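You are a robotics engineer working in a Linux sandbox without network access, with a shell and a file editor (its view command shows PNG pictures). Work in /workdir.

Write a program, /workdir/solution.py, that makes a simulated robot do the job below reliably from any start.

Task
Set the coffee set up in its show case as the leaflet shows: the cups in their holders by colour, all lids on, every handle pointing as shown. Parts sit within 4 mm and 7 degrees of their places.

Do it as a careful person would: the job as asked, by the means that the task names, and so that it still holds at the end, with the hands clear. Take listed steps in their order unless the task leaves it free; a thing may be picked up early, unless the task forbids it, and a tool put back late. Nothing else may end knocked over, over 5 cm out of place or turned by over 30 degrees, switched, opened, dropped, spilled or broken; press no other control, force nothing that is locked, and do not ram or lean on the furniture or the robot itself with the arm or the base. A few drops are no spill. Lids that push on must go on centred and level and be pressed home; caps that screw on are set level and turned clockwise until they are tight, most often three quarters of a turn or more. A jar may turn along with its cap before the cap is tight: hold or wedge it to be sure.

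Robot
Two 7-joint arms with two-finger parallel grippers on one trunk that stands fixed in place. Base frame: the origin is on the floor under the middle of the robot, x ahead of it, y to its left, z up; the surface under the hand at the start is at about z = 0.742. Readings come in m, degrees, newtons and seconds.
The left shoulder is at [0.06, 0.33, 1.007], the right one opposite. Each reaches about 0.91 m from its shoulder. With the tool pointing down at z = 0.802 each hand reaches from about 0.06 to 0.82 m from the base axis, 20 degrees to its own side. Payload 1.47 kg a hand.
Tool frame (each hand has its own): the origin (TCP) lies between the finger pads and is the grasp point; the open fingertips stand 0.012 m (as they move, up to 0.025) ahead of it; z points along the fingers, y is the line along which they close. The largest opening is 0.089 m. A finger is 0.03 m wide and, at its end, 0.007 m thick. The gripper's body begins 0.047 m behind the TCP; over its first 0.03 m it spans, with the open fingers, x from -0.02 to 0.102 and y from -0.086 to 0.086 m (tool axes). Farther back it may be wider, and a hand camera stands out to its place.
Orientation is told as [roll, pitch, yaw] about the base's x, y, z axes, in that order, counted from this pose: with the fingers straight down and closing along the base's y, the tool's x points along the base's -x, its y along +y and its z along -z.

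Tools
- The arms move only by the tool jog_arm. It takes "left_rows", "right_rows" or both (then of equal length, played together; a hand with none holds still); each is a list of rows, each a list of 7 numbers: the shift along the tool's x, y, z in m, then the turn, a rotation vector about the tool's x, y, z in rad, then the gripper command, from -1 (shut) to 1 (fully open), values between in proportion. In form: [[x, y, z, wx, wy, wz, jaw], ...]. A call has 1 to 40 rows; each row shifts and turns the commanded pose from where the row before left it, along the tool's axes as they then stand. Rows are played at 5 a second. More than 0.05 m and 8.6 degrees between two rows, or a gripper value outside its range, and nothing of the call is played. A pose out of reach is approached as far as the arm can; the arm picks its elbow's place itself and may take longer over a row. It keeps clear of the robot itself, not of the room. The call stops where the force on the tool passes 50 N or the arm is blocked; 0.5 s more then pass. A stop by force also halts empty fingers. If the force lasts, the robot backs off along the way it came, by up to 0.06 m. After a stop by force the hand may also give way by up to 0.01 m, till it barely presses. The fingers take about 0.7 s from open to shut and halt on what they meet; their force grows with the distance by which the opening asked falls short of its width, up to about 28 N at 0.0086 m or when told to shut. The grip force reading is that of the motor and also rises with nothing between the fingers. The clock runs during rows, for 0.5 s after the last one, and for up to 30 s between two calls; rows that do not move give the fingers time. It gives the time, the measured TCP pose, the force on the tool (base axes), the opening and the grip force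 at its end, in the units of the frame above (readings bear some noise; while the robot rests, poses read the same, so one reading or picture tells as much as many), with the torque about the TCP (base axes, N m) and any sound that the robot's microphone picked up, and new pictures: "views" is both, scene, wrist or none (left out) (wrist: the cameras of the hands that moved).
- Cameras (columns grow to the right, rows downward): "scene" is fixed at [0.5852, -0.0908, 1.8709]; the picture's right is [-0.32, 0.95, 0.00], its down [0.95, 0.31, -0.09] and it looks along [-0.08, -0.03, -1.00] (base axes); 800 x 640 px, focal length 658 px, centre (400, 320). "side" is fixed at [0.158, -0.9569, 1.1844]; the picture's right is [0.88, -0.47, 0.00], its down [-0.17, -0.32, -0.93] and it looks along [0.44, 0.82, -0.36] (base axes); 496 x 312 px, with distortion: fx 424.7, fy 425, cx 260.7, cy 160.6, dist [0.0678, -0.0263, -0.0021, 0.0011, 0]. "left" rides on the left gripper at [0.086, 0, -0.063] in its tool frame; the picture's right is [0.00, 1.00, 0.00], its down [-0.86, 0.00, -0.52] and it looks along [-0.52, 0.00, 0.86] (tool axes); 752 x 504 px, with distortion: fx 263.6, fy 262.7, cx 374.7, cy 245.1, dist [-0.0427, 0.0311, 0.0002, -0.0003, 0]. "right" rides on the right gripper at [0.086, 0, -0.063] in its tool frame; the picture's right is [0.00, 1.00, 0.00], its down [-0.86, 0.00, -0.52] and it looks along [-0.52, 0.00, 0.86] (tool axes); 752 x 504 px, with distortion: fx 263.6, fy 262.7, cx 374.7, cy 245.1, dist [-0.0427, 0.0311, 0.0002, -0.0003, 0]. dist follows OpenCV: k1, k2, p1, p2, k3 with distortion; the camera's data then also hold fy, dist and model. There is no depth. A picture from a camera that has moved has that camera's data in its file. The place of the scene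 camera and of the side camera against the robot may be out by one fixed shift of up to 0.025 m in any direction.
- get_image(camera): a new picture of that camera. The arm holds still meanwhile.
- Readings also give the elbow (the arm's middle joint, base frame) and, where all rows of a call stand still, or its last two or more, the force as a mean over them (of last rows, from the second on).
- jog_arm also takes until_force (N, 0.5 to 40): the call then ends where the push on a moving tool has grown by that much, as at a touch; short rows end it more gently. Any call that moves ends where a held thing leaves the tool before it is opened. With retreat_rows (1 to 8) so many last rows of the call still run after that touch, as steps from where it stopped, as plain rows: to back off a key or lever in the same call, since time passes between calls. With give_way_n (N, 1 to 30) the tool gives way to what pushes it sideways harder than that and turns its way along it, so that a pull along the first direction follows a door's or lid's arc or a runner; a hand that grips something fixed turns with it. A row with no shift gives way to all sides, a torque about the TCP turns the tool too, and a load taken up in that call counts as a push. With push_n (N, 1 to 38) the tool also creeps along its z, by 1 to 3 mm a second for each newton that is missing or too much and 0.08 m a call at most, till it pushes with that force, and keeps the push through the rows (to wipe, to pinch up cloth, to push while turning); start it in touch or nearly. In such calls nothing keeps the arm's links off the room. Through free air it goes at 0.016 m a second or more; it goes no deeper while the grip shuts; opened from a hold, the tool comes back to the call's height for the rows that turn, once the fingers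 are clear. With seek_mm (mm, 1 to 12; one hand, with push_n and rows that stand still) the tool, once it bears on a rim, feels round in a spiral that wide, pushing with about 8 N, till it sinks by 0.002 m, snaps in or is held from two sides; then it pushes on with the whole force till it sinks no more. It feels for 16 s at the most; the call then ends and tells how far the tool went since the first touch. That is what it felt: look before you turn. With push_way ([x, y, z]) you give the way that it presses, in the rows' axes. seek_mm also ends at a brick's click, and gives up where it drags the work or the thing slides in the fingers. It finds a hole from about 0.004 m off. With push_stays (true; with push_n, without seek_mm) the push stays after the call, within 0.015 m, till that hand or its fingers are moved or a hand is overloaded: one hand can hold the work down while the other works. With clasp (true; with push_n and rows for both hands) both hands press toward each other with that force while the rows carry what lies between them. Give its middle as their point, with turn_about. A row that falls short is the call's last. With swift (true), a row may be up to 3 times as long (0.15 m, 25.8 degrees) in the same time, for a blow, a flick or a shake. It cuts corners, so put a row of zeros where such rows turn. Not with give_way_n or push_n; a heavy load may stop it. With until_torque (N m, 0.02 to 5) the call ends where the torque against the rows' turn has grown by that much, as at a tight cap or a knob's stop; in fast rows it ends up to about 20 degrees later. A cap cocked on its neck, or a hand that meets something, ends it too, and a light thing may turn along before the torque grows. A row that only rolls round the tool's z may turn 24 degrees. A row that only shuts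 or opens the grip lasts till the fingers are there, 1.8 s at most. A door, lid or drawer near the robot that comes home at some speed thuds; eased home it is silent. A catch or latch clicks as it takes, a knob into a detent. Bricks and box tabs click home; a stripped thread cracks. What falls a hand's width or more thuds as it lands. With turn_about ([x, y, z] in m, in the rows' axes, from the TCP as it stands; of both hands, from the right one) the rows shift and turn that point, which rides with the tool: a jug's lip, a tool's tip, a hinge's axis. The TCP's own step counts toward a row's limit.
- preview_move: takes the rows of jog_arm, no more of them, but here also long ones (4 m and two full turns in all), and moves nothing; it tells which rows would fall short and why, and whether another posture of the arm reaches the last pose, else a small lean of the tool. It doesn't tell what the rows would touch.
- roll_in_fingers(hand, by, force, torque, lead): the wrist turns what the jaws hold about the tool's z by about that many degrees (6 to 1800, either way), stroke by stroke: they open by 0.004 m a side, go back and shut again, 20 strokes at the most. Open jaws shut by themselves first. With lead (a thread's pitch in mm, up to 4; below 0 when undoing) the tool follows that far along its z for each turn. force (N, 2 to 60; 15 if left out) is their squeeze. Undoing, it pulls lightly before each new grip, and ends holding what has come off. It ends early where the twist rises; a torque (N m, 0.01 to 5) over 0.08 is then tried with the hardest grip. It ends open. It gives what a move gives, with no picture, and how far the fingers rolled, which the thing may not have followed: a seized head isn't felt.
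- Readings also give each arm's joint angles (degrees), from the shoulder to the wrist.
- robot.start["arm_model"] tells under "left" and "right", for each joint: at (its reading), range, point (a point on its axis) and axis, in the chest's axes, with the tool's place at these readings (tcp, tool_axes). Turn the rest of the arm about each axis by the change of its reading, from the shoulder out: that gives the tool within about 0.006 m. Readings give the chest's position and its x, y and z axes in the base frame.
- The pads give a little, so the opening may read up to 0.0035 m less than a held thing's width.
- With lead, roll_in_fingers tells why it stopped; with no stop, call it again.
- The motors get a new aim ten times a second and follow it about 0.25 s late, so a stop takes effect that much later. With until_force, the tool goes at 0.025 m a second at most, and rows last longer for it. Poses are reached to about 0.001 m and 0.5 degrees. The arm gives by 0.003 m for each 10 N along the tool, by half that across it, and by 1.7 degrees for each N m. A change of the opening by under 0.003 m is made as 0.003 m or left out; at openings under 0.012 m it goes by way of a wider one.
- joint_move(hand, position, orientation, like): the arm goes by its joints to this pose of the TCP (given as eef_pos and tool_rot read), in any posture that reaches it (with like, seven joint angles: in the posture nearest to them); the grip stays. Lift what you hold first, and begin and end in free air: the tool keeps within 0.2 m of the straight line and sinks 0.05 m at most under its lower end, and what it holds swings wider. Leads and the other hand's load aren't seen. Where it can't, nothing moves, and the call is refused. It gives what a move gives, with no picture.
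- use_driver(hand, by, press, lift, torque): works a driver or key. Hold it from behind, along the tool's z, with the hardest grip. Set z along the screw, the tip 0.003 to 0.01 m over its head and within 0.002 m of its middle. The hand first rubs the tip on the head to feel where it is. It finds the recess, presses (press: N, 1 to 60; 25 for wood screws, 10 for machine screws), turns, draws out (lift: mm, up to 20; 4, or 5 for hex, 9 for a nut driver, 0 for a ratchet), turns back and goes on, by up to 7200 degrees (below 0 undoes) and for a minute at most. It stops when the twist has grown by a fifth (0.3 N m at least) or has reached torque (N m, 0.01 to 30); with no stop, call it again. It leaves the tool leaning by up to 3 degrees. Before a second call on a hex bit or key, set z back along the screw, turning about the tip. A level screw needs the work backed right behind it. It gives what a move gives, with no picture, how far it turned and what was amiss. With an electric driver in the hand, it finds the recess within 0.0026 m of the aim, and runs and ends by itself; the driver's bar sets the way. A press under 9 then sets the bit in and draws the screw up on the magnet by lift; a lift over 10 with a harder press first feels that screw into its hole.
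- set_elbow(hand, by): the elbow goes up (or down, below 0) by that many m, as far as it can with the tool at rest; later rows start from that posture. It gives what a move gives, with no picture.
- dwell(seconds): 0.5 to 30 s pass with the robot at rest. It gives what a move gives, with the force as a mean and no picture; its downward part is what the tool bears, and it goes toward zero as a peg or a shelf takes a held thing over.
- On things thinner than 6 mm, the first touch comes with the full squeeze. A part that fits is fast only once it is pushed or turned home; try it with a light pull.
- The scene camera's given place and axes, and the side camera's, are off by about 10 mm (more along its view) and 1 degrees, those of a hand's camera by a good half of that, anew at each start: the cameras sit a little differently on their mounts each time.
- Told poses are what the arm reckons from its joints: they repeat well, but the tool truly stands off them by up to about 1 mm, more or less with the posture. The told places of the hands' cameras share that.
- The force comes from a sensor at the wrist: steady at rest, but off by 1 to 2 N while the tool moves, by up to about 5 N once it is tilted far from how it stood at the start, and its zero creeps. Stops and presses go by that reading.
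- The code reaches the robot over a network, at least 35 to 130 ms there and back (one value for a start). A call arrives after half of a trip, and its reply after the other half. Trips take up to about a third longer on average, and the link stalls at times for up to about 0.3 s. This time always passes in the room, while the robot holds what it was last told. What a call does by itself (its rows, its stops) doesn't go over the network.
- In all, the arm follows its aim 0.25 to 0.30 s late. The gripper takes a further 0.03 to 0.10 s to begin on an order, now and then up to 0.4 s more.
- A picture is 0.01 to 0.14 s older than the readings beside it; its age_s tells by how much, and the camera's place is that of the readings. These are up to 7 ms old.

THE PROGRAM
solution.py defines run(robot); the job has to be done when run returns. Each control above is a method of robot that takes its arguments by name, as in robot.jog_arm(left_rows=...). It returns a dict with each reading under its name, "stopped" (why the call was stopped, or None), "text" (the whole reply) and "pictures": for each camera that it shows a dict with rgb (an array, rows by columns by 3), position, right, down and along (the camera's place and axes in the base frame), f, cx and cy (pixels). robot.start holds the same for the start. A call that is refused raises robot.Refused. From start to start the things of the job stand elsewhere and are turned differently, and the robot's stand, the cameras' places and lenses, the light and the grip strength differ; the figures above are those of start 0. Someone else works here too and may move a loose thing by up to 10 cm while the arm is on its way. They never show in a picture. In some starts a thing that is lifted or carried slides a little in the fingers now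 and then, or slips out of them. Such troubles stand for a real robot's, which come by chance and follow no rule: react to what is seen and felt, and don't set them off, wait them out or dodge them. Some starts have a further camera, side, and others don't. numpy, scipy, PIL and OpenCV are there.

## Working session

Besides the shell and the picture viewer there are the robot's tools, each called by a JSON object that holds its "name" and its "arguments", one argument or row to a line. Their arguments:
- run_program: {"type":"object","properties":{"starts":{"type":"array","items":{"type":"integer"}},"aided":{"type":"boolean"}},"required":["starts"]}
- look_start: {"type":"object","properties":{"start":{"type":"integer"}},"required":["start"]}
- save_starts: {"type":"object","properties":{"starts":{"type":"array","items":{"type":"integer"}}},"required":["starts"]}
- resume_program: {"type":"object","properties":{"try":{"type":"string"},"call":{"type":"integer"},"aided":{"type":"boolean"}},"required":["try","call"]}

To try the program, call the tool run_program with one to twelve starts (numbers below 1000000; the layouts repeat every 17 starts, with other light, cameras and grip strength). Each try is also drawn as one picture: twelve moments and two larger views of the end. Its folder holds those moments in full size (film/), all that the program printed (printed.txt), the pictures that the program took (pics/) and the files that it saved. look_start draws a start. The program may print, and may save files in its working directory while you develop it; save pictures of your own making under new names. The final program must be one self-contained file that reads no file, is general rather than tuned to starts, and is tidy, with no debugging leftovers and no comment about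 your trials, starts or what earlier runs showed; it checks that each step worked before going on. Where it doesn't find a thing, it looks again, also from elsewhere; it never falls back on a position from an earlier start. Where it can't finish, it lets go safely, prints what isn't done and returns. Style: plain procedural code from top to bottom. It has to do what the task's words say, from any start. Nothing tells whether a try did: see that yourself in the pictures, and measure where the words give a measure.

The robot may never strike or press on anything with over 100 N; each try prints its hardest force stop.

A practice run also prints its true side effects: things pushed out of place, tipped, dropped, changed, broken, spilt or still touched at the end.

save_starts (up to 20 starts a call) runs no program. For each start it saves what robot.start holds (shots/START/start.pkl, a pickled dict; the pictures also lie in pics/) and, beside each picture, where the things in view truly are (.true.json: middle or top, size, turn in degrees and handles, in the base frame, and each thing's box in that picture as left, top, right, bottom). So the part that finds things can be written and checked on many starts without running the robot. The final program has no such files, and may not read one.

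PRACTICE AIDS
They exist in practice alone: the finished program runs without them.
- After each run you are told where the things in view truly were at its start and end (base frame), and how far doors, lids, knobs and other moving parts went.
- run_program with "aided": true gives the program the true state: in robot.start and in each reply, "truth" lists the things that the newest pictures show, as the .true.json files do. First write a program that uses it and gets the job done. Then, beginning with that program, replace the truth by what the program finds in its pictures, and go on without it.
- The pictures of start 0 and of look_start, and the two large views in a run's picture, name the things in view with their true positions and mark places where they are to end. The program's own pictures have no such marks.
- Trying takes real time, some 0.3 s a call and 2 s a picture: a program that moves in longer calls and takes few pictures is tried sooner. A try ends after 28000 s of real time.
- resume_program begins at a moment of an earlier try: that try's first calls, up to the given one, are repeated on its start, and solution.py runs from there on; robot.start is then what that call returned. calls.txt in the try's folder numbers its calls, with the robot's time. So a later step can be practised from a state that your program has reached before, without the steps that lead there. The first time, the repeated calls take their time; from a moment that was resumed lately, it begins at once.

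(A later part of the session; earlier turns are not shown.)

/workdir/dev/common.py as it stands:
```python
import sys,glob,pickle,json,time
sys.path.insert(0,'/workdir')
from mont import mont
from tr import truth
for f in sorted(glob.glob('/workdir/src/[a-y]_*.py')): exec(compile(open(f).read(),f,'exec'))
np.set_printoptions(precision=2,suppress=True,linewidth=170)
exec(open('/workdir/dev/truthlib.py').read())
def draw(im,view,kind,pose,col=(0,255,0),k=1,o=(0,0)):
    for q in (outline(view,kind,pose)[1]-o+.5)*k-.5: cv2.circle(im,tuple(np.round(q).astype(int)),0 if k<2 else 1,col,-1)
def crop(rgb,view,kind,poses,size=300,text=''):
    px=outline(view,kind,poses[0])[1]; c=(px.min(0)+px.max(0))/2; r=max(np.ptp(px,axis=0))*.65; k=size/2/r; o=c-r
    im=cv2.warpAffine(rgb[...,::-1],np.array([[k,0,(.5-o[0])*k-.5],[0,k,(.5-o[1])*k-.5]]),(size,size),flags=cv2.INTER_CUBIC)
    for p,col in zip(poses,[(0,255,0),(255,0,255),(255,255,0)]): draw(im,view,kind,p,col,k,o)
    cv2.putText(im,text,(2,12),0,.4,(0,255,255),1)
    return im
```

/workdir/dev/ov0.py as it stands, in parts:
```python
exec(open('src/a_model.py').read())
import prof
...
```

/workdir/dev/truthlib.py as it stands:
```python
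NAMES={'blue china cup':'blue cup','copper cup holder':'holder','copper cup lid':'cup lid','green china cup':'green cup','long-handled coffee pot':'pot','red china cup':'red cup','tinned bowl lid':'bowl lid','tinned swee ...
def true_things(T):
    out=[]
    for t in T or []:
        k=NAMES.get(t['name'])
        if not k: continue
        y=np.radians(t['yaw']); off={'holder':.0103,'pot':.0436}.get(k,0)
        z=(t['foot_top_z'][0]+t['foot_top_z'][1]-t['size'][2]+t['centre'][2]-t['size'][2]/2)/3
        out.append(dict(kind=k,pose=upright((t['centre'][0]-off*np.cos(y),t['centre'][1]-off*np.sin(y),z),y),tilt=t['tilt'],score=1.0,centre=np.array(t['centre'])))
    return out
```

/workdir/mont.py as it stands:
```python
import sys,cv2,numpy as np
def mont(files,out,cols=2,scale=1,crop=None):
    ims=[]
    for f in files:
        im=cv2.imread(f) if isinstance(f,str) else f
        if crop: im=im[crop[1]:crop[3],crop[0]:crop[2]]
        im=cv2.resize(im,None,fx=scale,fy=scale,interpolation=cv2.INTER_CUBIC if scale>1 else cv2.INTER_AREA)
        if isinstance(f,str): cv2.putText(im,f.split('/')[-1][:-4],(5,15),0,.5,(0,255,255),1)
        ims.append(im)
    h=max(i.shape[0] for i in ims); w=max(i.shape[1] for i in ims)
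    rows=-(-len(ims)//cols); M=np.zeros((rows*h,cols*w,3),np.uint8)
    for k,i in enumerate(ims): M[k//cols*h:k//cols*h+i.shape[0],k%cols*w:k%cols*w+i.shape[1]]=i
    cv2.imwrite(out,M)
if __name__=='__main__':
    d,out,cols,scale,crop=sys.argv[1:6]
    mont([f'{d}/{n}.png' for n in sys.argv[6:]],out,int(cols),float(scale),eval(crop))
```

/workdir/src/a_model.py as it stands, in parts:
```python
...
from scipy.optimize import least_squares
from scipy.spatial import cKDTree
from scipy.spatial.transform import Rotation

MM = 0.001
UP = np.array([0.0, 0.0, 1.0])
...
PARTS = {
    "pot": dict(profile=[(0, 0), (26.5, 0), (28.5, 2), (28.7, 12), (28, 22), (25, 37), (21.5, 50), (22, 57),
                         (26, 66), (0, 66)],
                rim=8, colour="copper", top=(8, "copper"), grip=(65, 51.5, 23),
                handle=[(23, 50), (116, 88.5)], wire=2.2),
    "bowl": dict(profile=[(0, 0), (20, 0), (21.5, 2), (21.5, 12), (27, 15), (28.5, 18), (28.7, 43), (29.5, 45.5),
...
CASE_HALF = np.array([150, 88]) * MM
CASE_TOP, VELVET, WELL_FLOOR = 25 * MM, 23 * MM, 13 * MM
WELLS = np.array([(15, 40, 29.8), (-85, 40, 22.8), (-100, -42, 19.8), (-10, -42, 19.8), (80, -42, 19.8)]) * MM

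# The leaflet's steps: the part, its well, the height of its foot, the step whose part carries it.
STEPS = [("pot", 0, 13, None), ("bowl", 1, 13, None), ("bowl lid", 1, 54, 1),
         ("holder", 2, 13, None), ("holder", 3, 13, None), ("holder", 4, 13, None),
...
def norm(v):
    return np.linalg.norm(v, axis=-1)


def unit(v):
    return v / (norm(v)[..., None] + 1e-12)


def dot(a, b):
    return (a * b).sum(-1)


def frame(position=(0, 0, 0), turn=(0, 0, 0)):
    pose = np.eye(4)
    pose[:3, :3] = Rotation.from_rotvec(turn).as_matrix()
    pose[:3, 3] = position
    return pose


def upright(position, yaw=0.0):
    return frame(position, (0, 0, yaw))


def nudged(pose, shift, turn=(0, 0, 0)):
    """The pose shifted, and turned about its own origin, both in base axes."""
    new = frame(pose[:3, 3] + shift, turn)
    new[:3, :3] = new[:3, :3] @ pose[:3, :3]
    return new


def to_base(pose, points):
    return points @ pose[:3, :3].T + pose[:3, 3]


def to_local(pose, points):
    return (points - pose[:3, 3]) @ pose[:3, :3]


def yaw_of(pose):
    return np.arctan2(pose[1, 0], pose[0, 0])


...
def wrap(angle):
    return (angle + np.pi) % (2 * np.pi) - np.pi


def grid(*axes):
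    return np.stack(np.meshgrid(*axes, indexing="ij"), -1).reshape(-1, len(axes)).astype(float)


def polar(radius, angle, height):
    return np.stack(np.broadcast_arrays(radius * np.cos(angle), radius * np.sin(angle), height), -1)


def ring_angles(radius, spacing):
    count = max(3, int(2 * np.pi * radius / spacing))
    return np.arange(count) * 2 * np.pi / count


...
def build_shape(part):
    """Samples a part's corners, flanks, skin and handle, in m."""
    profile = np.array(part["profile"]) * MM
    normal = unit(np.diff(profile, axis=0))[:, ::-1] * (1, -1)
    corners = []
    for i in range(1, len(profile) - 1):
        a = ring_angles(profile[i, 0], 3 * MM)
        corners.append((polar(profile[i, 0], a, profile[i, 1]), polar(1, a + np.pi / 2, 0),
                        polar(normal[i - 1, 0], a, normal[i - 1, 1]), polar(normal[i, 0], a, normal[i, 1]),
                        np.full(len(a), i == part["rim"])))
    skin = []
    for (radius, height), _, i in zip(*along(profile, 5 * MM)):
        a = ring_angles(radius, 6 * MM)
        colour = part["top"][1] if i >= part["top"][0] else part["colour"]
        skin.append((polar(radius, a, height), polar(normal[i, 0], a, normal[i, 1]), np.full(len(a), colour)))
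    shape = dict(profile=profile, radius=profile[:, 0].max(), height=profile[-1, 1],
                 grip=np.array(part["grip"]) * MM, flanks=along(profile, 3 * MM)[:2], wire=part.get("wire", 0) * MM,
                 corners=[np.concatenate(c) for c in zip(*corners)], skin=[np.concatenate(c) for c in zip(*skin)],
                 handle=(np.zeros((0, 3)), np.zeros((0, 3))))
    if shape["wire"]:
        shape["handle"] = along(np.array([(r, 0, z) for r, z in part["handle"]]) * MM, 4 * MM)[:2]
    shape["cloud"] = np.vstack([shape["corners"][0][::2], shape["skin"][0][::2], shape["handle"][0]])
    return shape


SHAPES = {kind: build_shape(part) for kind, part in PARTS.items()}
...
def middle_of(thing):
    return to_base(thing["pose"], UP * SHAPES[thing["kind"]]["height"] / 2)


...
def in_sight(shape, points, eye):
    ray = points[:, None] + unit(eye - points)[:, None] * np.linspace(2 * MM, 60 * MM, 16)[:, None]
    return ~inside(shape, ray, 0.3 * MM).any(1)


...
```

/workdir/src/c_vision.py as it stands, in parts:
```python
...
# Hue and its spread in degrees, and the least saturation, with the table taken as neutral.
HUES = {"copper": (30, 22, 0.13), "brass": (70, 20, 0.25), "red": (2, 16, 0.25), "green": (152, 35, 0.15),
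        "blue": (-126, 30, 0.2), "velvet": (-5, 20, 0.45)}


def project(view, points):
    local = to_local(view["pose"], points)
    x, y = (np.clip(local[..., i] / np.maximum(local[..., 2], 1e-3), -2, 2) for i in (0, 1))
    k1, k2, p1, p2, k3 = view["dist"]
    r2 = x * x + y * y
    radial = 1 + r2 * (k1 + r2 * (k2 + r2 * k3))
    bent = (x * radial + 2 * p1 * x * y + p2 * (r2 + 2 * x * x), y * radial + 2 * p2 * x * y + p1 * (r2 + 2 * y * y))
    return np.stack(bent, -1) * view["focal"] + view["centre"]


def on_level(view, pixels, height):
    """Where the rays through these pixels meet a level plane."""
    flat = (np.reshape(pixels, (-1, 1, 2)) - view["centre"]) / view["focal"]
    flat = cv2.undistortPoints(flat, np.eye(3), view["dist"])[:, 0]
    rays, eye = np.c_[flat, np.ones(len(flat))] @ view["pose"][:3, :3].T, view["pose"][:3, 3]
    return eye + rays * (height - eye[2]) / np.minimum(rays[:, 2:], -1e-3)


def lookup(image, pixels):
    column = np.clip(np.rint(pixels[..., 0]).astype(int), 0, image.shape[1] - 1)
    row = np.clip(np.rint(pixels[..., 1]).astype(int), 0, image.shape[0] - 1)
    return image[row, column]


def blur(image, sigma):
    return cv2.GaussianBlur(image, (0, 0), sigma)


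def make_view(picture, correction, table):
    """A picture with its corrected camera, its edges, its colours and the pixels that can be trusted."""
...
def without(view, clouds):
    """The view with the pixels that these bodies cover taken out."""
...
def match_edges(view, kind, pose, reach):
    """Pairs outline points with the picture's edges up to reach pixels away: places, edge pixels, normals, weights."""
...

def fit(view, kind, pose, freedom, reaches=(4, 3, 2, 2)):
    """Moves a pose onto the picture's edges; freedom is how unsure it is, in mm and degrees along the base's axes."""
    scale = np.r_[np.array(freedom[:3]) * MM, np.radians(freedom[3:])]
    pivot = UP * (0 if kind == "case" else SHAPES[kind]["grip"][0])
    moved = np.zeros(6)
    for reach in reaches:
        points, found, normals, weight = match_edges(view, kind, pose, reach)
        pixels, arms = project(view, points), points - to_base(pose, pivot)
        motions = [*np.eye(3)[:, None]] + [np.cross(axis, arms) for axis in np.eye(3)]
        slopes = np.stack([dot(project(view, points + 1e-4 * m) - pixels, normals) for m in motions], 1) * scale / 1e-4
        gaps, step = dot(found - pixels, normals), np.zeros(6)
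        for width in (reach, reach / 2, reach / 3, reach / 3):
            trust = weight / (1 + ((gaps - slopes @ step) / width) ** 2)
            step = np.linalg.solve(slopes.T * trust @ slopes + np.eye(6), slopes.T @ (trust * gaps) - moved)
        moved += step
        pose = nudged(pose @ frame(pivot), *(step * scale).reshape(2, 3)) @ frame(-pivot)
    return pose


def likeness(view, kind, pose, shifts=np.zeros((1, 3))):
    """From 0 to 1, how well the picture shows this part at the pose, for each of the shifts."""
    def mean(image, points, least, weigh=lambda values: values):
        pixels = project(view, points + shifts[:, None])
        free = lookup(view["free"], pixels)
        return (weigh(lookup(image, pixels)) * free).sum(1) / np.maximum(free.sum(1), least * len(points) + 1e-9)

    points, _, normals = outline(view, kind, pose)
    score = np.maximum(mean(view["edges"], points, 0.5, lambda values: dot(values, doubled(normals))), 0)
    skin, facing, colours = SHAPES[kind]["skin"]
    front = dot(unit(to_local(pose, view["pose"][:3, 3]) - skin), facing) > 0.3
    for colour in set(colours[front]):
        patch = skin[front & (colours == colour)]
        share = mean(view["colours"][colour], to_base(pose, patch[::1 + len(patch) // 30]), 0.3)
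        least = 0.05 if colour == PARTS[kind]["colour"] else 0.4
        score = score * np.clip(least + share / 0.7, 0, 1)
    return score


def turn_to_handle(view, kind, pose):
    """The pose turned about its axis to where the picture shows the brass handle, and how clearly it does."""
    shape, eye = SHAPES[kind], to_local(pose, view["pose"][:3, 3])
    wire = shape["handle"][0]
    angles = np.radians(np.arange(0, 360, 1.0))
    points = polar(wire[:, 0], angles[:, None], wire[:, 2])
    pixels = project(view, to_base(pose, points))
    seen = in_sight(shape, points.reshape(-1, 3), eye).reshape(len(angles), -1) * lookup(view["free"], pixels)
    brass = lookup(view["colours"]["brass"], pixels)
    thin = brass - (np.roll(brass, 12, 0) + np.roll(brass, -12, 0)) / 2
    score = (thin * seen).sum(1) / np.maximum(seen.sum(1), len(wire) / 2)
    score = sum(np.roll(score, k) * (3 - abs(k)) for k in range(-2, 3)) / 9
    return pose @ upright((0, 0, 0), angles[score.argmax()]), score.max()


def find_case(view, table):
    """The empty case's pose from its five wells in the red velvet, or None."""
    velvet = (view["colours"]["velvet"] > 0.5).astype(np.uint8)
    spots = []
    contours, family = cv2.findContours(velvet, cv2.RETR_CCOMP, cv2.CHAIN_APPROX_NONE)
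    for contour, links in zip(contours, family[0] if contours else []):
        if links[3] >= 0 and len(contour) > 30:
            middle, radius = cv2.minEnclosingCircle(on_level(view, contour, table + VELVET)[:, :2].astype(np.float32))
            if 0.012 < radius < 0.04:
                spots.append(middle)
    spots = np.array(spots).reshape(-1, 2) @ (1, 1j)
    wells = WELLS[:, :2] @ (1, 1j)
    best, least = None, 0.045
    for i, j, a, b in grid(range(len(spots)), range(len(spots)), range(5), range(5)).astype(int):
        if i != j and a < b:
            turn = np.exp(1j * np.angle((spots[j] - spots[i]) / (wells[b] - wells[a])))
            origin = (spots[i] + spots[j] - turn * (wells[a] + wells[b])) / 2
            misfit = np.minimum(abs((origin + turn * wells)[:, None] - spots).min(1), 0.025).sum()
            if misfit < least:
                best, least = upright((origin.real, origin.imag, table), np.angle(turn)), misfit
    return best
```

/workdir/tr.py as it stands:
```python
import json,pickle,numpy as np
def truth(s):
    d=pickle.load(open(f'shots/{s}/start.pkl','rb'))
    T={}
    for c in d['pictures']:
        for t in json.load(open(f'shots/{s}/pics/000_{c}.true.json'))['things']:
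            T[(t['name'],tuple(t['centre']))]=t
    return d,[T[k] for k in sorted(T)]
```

```bash
cd /workdir; df -h . | tail -1; python3 - <<'E'
s=open('src/c_vision.py').read()
s=s.replace('''HUES = {"copper": (30, 22, 0.13), "brass": (70, 20, 0.25), "red": (2, 16, 0.25), "green": (152, 35, 0.15),
        "blue": (-126, 30, 0.2), "velvet": (-5, 20, 0.45)}''','''HUES = {"copper": (31, 18, 0.13), "brass": (68, 20, 0.24), "red": (4, 15, 0.22), "green": (142, 35, 0.15),
        "blue": (-116, 30, 0.18), "velvet": (-5, 20, 0.45)}''')
a=s.index('def fit('); b=s.index('def likeness')
s=s[:a]+'''def fit(views, kind, pose, freedom, reaches=(4, 3, 2, 2)):
    """Moves a pose onto the pictures' edges; freedom is how unsure it is, in mm and degrees along the base's axes."""
    scale = np.r_[np.array(freedom[:3]) * MM, np.radians(freedom[3:])]
    pivot = UP * (0 if kind == "case" else SHAPES[kind]["grip"][0])
    moved = np.zeros(6)
    for reach in reaches:
        terms = []
        for view in views:
            points, found, normals, weight = match_edges(view, kind, pose, reach)
            pixels, arms = project(view, points), points - to_base(pose, pivot)
            motions = [*np.eye(3)[:, None]] + [np.cross(axis, arms) for axis in np.eye(3)]
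            slopes = np.stack([dot(project(view, points + 1e-4 * m) - pixels, normals) for m in motions], 1)
            terms.append((slopes * scale / 1e-4, dot(found - pixels, normals), weight))
        slopes, gaps, weight = (np.concatenate(term) for term in zip(*terms))
        step = np.zeros(6)
        for width in (reach, reach / 2, reach / 3, reach / 3):
            trust = weight / (1 + ((gaps - slopes @ step) / width) ** 2)
            step = np.linalg.solve(slopes.T * trust @ slopes + np.eye(6), slopes.T @ (trust * gaps) - moved)
        moved += step
        pose = nudged(pose @ frame(pivot), *(step * scale).reshape(2, 3)) @ frame(-pivot)
    return pose


'''+s[b:]
s+='''def follow_case(view, case):
    """The case's pose from the outline of its velvet, turned about as it was; as it was if that isn't seen whole."""
    velvet = cv2.morphologyEx((view["colours"]["velvet"] > 0.5).astype(np.uint8), cv2.MORPH_OPEN, np.ones((5, 5)))
    for contour in cv2.findContours(velvet, cv2.RETR_EXTERNAL, cv2.CHAIN_APPROX_SIMPLE)[0]:
        middle, size, angle = cv2.minAreaRect(on_level(view, contour, case[2, 3] + VELVET)[:, :2].astype(np.float32))
        if abs(np.sort(size)[::-1] - VELVET_SIZE).max() < 0.008 and norm(middle - case[:2, 3]) < 0.2:
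            turn = wrap(2 * (np.radians(angle + 90 * (size[0] < size[1])) - yaw_of(case))) / 2
            return upright((*middle, case[2, 3]), yaw_of(case) + turn)
    return case


def find_leaflet(view, case):
    """The leaflet's pose (x along its foot, y the way it leans) from its bright face beside the case, or None."""
    around = to_base(case, polar(0.22, ring_angles(0.22, 0.01), 0))
    bright = view["light"] > np.percentile(lookup(view["light"], project(view, around)), 50) + 0.3
    bright = cv2.morphologyEx(bright.astype(np.uint8), cv2.MORPH_CLOSE, np.ones((5, 5)))
    bright = cv2.morphologyEx(bright, cv2.MORPH_OPEN, np.ones((9, 9)))
    for contour in cv2.findContours(bright, cv2.RETR_EXTERNAL, cv2.CHAIN_APPROX_SIMPLE)[0]:
        corners = on_level(view, cv2.approxPolyDP(cv2.convexHull(contour), 12, True), case[2, 3])
        for a, b in zip(corners, np.roll(corners, 1, 0)):
            away = (a + b) / 2 - case[:3, 3]
            way = (b - a) * np.sign(np.cross(b - a, away)[2])
            if abs(norm(way) - LEAFLET[0]) < 0.04 and norm(away) < 0.3 and abs(unit(way) @ unit(away)) < 0.7:
                return upright((a + b) / 2, np.arctan2(way[1], way[0]))
    return None


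def ground_under(case, points):
    on_case = (abs(to_local(case, points)[..., :2]) < CASE_HALF).all(-1)
    return case[2, 3] + VELVET * on_case


def overlap(one, other):
    room = 0.7 * (SHAPES[one["kind"]]["radius"] + SHAPES[other["kind"]]["radius"])
    return norm((middle_of(one) - middle_of(other))[:2]) < room


def settle(view, kind, pose):
    """An upright part, fitted from a rough place, with its handle found and its likeness."""
    pose = fit([view], kind, pose, (5, 5, 0, 0, 0, 0))
    if SHAPES[kind]["wire"]:
        pose = fit([view], kind, turn_to_handle([view], kind, pose), (2, 2, 0, 0, 0, 3), (2, 2))
    return dict(kind=kind, pose=pose, score=likeness(view, kind, pose)[0])


def detect(view, case, cells):
    """The parts that stand upright in these 3 cm cells of the table, the surest first."""
    cells = np.c_[cells[:, :2], ground_under(case, cells)]
    shifts = grid(*[np.arange(-15, 15, 3) * MM] * 2, [0])
    pixels = project(view, cells[:, None] + 2 * shifts + 0.03 * UP)
    busy = (lookup(norm(view["edges"]) > 0.5, pixels) * lookup(view["free"], pixels)).mean(1) > 0.04
    soft = dict(view, edges=blur(view["edges"], 1.0))
    found = []
    for kind, part in PARTS.items():
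        rough = []
        for cell in cells[busy & (lookup(view["colours"][part["colour"]], pixels).mean(1) > 0.03)]:
            scores = likeness(soft, kind, upright(cell), shifts)
            rough.append(dict(kind=kind, pose=upright(cell + shifts[scores.argmax()]), score=scores.max()))
        found += [settle(view, kind, thing["pose"]) for thing in strongest(rough, 0.1)[:10]]
    return strongest(found, SURE)


def strongest(things, least):
    kept = []
    for thing in sorted(things, key=lambda t: -t["score"]):
        if thing["score"] > least and not any(overlap(thing, other) for other in kept):
            kept.append(thing)
    return kept


'''
a=s.index('def turn_to_handle'); b=s.index('def find_case')
s=s[:a]+'''def turn_to_handle(views, kind, pose):
    """The pose turned about its axis to where the pictures show the thin brass handle."""
    wire = SHAPES[kind]["handle"][0]
    angles = np.radians(np.arange(360))
    points = polar(wire[:, 0], angles[:, None], wire[:, 2])
    score = 0
    for view in views:
        pixels = project(view, to_base(pose, points))
        seen = in_sight(SHAPES[kind], points.reshape(-1, 3), to_local(pose, view["pose"][:3, 3]))
        seen = seen.reshape(len(angles), -1) * lookup(view["free"], pixels)
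        brass = lookup(view["colours"]["brass"], pixels)
        thin = brass - (np.roll(brass, 12, 0) + np.roll(brass, -12, 0)) / 2
        score = score + (thin * seen).sum(1) / np.maximum(seen.sum(1), len(wire) / 2)
    score = sum(np.roll(score, k) * (3 - abs(k)) for k in range(-2, 3))
    return pose @ upright((0, 0, 0), angles[score.argmax()])


'''+s[b:]
s=s.replace('''

def project(''','''
SURE = 0.35  # the likeness from which a part counts as seen


def project(''',1).replace('0.45)}\n\nSURE','0.45)}\nSURE')
open('src/c_vision.py','w').write(s)
s=open('src/a_model.py').read()
s=s.replace('''CASE_TOP,''','''VELVET_SIZE = np.array([282, 158]) * MM
CASE_TOP,''',1).replace('''
# The leaflet's steps''','''LEAFLET = np.array([420, 150, 265]) * MM  # its width, how far it leans back, its height

# The leaflet's steps''').replace('from scipy.spatial import cKDTree\n','').replace('shape["corners"][0][::2], shape["skin"][0][::2]','shape["corners"][0], shape["skin"][0]')
open('src/a_model.py','w').write(s)
E
cat > dev/t2.py <<'E'
exec(open('/workdir/dev/common.py').read())
ims=[]
for s in range(20):
    d,T=truth(s); T=true_things(T); case=[t for t in T if t['kind']=='case'][0]['pose']; tz=case[2,3]
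    v=make_view(d['pictures']['scene'],np.eye(4),tz)
    B=json.load(open(f'shots/{s}/pics/000_scene.true.json'))['things']; B=[b for b in B if 'box' in b and ('china' in b['name'] or 'tinned' in b['name'] or 'lid' in b['name'])]
    P=np.array([b['centre'] for b in B]); U=np.array([[(b['box'][0]+b['box'][2])/2,(b['box'][1]+b['box'][3])/2] for b in B])
    f=least_squares(lambda x:np.r_[(project(dict(v,pose=v['told']@frame(x[:3],x[3:])),P)-U).ravel(),x*50],np.zeros(6),loss='soft_l1')
    v['pose']=v['told']@frame(f.x[:3],f.x[3:])
    lf=find_leaflet(v,case); fc=follow_case(v,case)
    t0=time.time()
    if lf is not None:
        cl=to_base(lf,np.array([[-.5,0,0],[.5,0,0],[.5,1,1],[-.5,1,1]])*LEAFLET); v=without(v,[cl])
        if s in (5,6,10,13):
            im=d['pictures']['scene']['rgb'][...,::-1].copy(); cv2.polylines(im,[project(v,cl).astype(np.int32)],True,(0,255,0)); ims.append(im[:330])
    F=detect(v,case,grid(np.arange(.24,1,.03),np.arange(-.85,.55,.03),[0]))
    out=[]
    for f in F:
        t=min((t for t in T if t['kind'] in SHAPES),key=lambda t:norm(t['pose'][:3,3]-f['pose'][:3,3]))
        dd=norm(t['pose'][:3,3]-f['pose'][:3,3]); t['hit']=1
        dy=np.degrees(wrap(yaw_of(t['pose'])-yaw_of(f['pose'])))*bool(SHAPES[f['kind']]['wire'])
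        if t['kind']!=f['kind'] or dd>.012 or abs(dy)>5: out.append('BAD %s as %s %.2f d%.3f y%.0f'%(t['kind'],f['kind'],f['score'],dd,dy))
    print(s,'%.1fs'%(time.time()-t0),None if lf is None else (to_local(case,lf[:3,3])[:2]*1e3,round(np.degrees(yaw_of(lf)))),(fc-case)[:2,3]*1e3,out,'missed',[t['kind'] for t in T if t['kind'] in SHAPES and 'hit' not in t])
mont(ims,'v/a.jpg',2,.8)
E
time python3 dev/t2.py
```

```text
/dev/vda        252G  1.7G   80G   3% /
0 3.7s (array([ 70.12, 180.9 ]), -90) [-1.02 -1.48] ['BAD blue cup as bowl 0.98 d0.200 y-0', 'BAD red cup as red cup 0.71 d0.193 y-0', 'BAD holder as red cup 0.68 d0.144 y-0', 'BAD holder as red cup 0.64 d0.168 y-0', 'BAD red cup as red cup 0.64 d0.147 y-0'] missed ['holder']
1 5.1s None [-0.05  0.88] ['BAD green cup as bowl 0.84 d0.223 y0', 'BAD holder as red cup 0.78 d0.173 y0', 'BAD holder as red cup 0.58 d0.151 y0', 'BAD red cup as red cup 0.55 d0.218 y0', 'BAD green cup as red cup 0.50 d0.140 y0', 'BAD bowl lid as cup lid 0.42 d0.171 y0', 'BAD blue cup as red cup 0.38 d0.252 y0'] missed ['holder']
2 4.7s None [0. 0.] ['BAD bowl as bowl lid 0.85 d0.205 y-0', 'BAD holder as red cup 0.66 d0.124 y0', 'BAD blue cup as red cup 0.43 d0.228 y-0', 'BAD bowl as red cup 0.40 d0.105 y-0', 'BAD cup lid as bowl 0.40 d0.299 y0', 'BAD holder as red cup 0.38 d0.119 y0', 'BAD blue cup as cup lid 0.35 d0.281 y-0'] missed []
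3 3.3s (array([-43.6 , 171.98]), -92) [-0.55  0.19] ['BAD green cup as bowl lid 0.83 d0.199 y-0', 'BAD holder as red cup 0.74 d0.128 y0', 'BAD pot as pot 0.62 d0.004 y-144', 'BAD red cup as red cup 0.52 d0.177 y0'] missed []
4 2.9s (array([-47.35, 182.06]), -95) [0. 0.] ['BAD bowl as bowl lid 0.84 d0.204 y-0', 'BAD holder as red cup 0.68 d0.127 y0', 'BAD green cup as red cup 0.51 d0.139 y-0', 'BAD pot as bowl 0.36 d0.213 y-0', 'BAD holder as red cup 0.35 d0.127 y0'] missed []
5 3.3s (array([ -0.38, 186.49]), -93) [ 0.35 -0.25] ['BAD blue cup as bowl lid 0.84 d0.192 y-0', 'BAD holder as red cup 0.63 d0.154 y0'] missed []
6 4.1s (array([ 29.57, 184.38]), -98) [0. 0.] ['BAD blue cup as bowl lid 0.85 d0.222 y-0', 'BAD holder as red cup 0.69 d0.141 y0', 'BAD holder as red cup 0.52 d0.194 y-0', 'BAD red cup as red cup 0.44 d0.157 y0', 'BAD holder as bowl 0.43 d0.218 y0', 'BAD bowl lid as holder 0.37 d0.220 y27', 'BAD holder as bowl 0.36 d0.105 y0'] missed ['cup lid']
7 3.5s (array([ 37.64, 194.05]), -92) [0.06 1.43] ['BAD bowl lid as bowl 0.62 d0.012 y-0', 'BAD cup lid as bowl lid 0.58 d0.197 y-0'] missed ['green cup']
8 2.7s (array([ -3.01, 183.59]), -88) [0.03 0.6 ] ['BAD green cup as bowl lid 0.83 d0.217 y0'] missed []
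9 3.3s (array([ -9.57, 150.46]), -87) [-1.1  -0.59] ['BAD blue cup as bowl 0.97 d0.202 y0', 'BAD holder as red cup 0.58 d0.157 y0', 'BAD red cup as red cup 0.54 d0.149 y-0', 'BAD holder as red cup 0.53 d0.171 y-0', 'BAD red cup as red cup 0.52 d0.223 y-0', 'BAD cup lid as bowl 0.39 d0.262 y0'] missed []
10 3.5s (array([ 41.41, 183.38]), -85) [0. 0.] ['BAD green cup as bowl lid 0.85 d0.210 y0', 'BAD holder as red cup 0.71 d0.169 y0', 'BAD holder as bowl 0.54 d0.177 y-0', 'BAD bowl as red cup 0.51 d0.202 y0', 'BAD bowl lid as bowl 0.51 d0.011 y0', 'BAD holder as red cup 0.46 d0.140 y0', 'BAD green cup as red cup 0.38 d0.161 y0'] missed []
11 3.5s (array([  1.03, 185.05]), -94) [0. 0.] ['BAD blue cup as red cup 0.70 d0.175 y-0', 'BAD holder as red cup 0.45 d0.126 y-0'] missed ['cup lid']
12 3.6s (array([130.73, 160.43]), -86) [-3.97 -2.26] ['BAD holder as bowl lid 0.82 d0.187 y0', 'BAD pot as pot 0.81 d0.017 y-2', 'BAD holder as holder 0.80 d0.013 y-3', 'BAD holder as red cup 0.77 d0.167 y0', 'BAD green cup as red cup 0.45 d0.113 y0', 'BAD holder as red cup 0.45 d0.104 y0', 'BAD cup lid as red cup 0.38 d0.275 y-0'] missed ['holder', 'bowl']
13 3.9s (array([ 75.1 , 153.21]), -93) [0.64 0.59] ['BAD blue cup as bowl lid 0.84 d0.222 y0', 'BAD holder as red cup 0.58 d0.151 y0', 'BAD red cup as red cup 0.56 d0.132 y0', 'BAD bowl lid as red cup 0.54 d0.213 y-0', 'BAD red cup as red cup 0.44 d0.177 y0'] missed ['cup lid']
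14 3.6s (array([-52.51, 172.39]), -85) [-2.01  0.1 ] ['BAD green cup as bowl lid 0.85 d0.192 y-0', 'BAD holder as red cup 0.73 d0.115 y0', 'BAD bowl as red cup 0.53 d0.120 y0', 'BAD bowl as red cup 0.48 d0.100 y0', 'BAD pot as bowl 0.39 d0.217 y-0'] missed ['cup lid', 'cup lid', 'red cup']
15 3.4s (array([ 77.25, 167.96]), -92) [0. 0.] ['BAD holder as red cup 0.70 d0.155 y-0', 'BAD blue cup as bowl lid 0.47 d0.193 y-0', 'BAD holder as bowl 0.41 d0.141 y0'] missed ['cup lid', 'bowl lid']
16 3.5s (array([-20.18, 197.15]), -90) [0.21 0.52] ['BAD green cup as bowl lid 0.84 d0.190 y-0', 'BAD holder as red cup 0.78 d0.156 y-0', 'BAD green cup as red cup 0.54 d0.135 y-0', 'BAD holder as red cup 0.52 d0.193 y0', 'BAD holder as red cup 0.50 d0.153 y0'] missed []
17 3.9s (array([ 65.61, 181.52]), -90) [-0.1  -0.43] ['BAD blue cup as bowl lid 0.85 d0.199 y-0', 'BAD holder as red cup 0.56 d0.147 y-0', 'BAD red cup as red cup 0.50 d0.192 y-0', 'BAD holder as cup lid 0.48 d0.167 y-0', 'BAD holder as bowl 0.46 d0.140 y-0', 'BAD red cup as red cup 0.39 d0.148 y-0'] missed []
18 4.2s (array([-38.34, 171.79]), -95) [0.98 1.49] ['BAD green cup as bowl lid 0.84 d0.232 y0', 'BAD holder as red cup 0.68 d0.168 y0', 'BAD green cup as red cup 0.44 d0.142 y0', 'BAD red cup as red cup 0.41 d0.216 y0'] missed ['bowl']
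19 3.6s (array([ -6.96, 182.6 ]), -86) [0. 0.] ['BAD bowl as red cup 0.46 d0.121 y-0', 'BAD bowl lid as red cup 0.38 d0.279 y-0'] missed ['cup lid']
real	1m16.052s
user	1m15.903s
sys	0m0.211s
```

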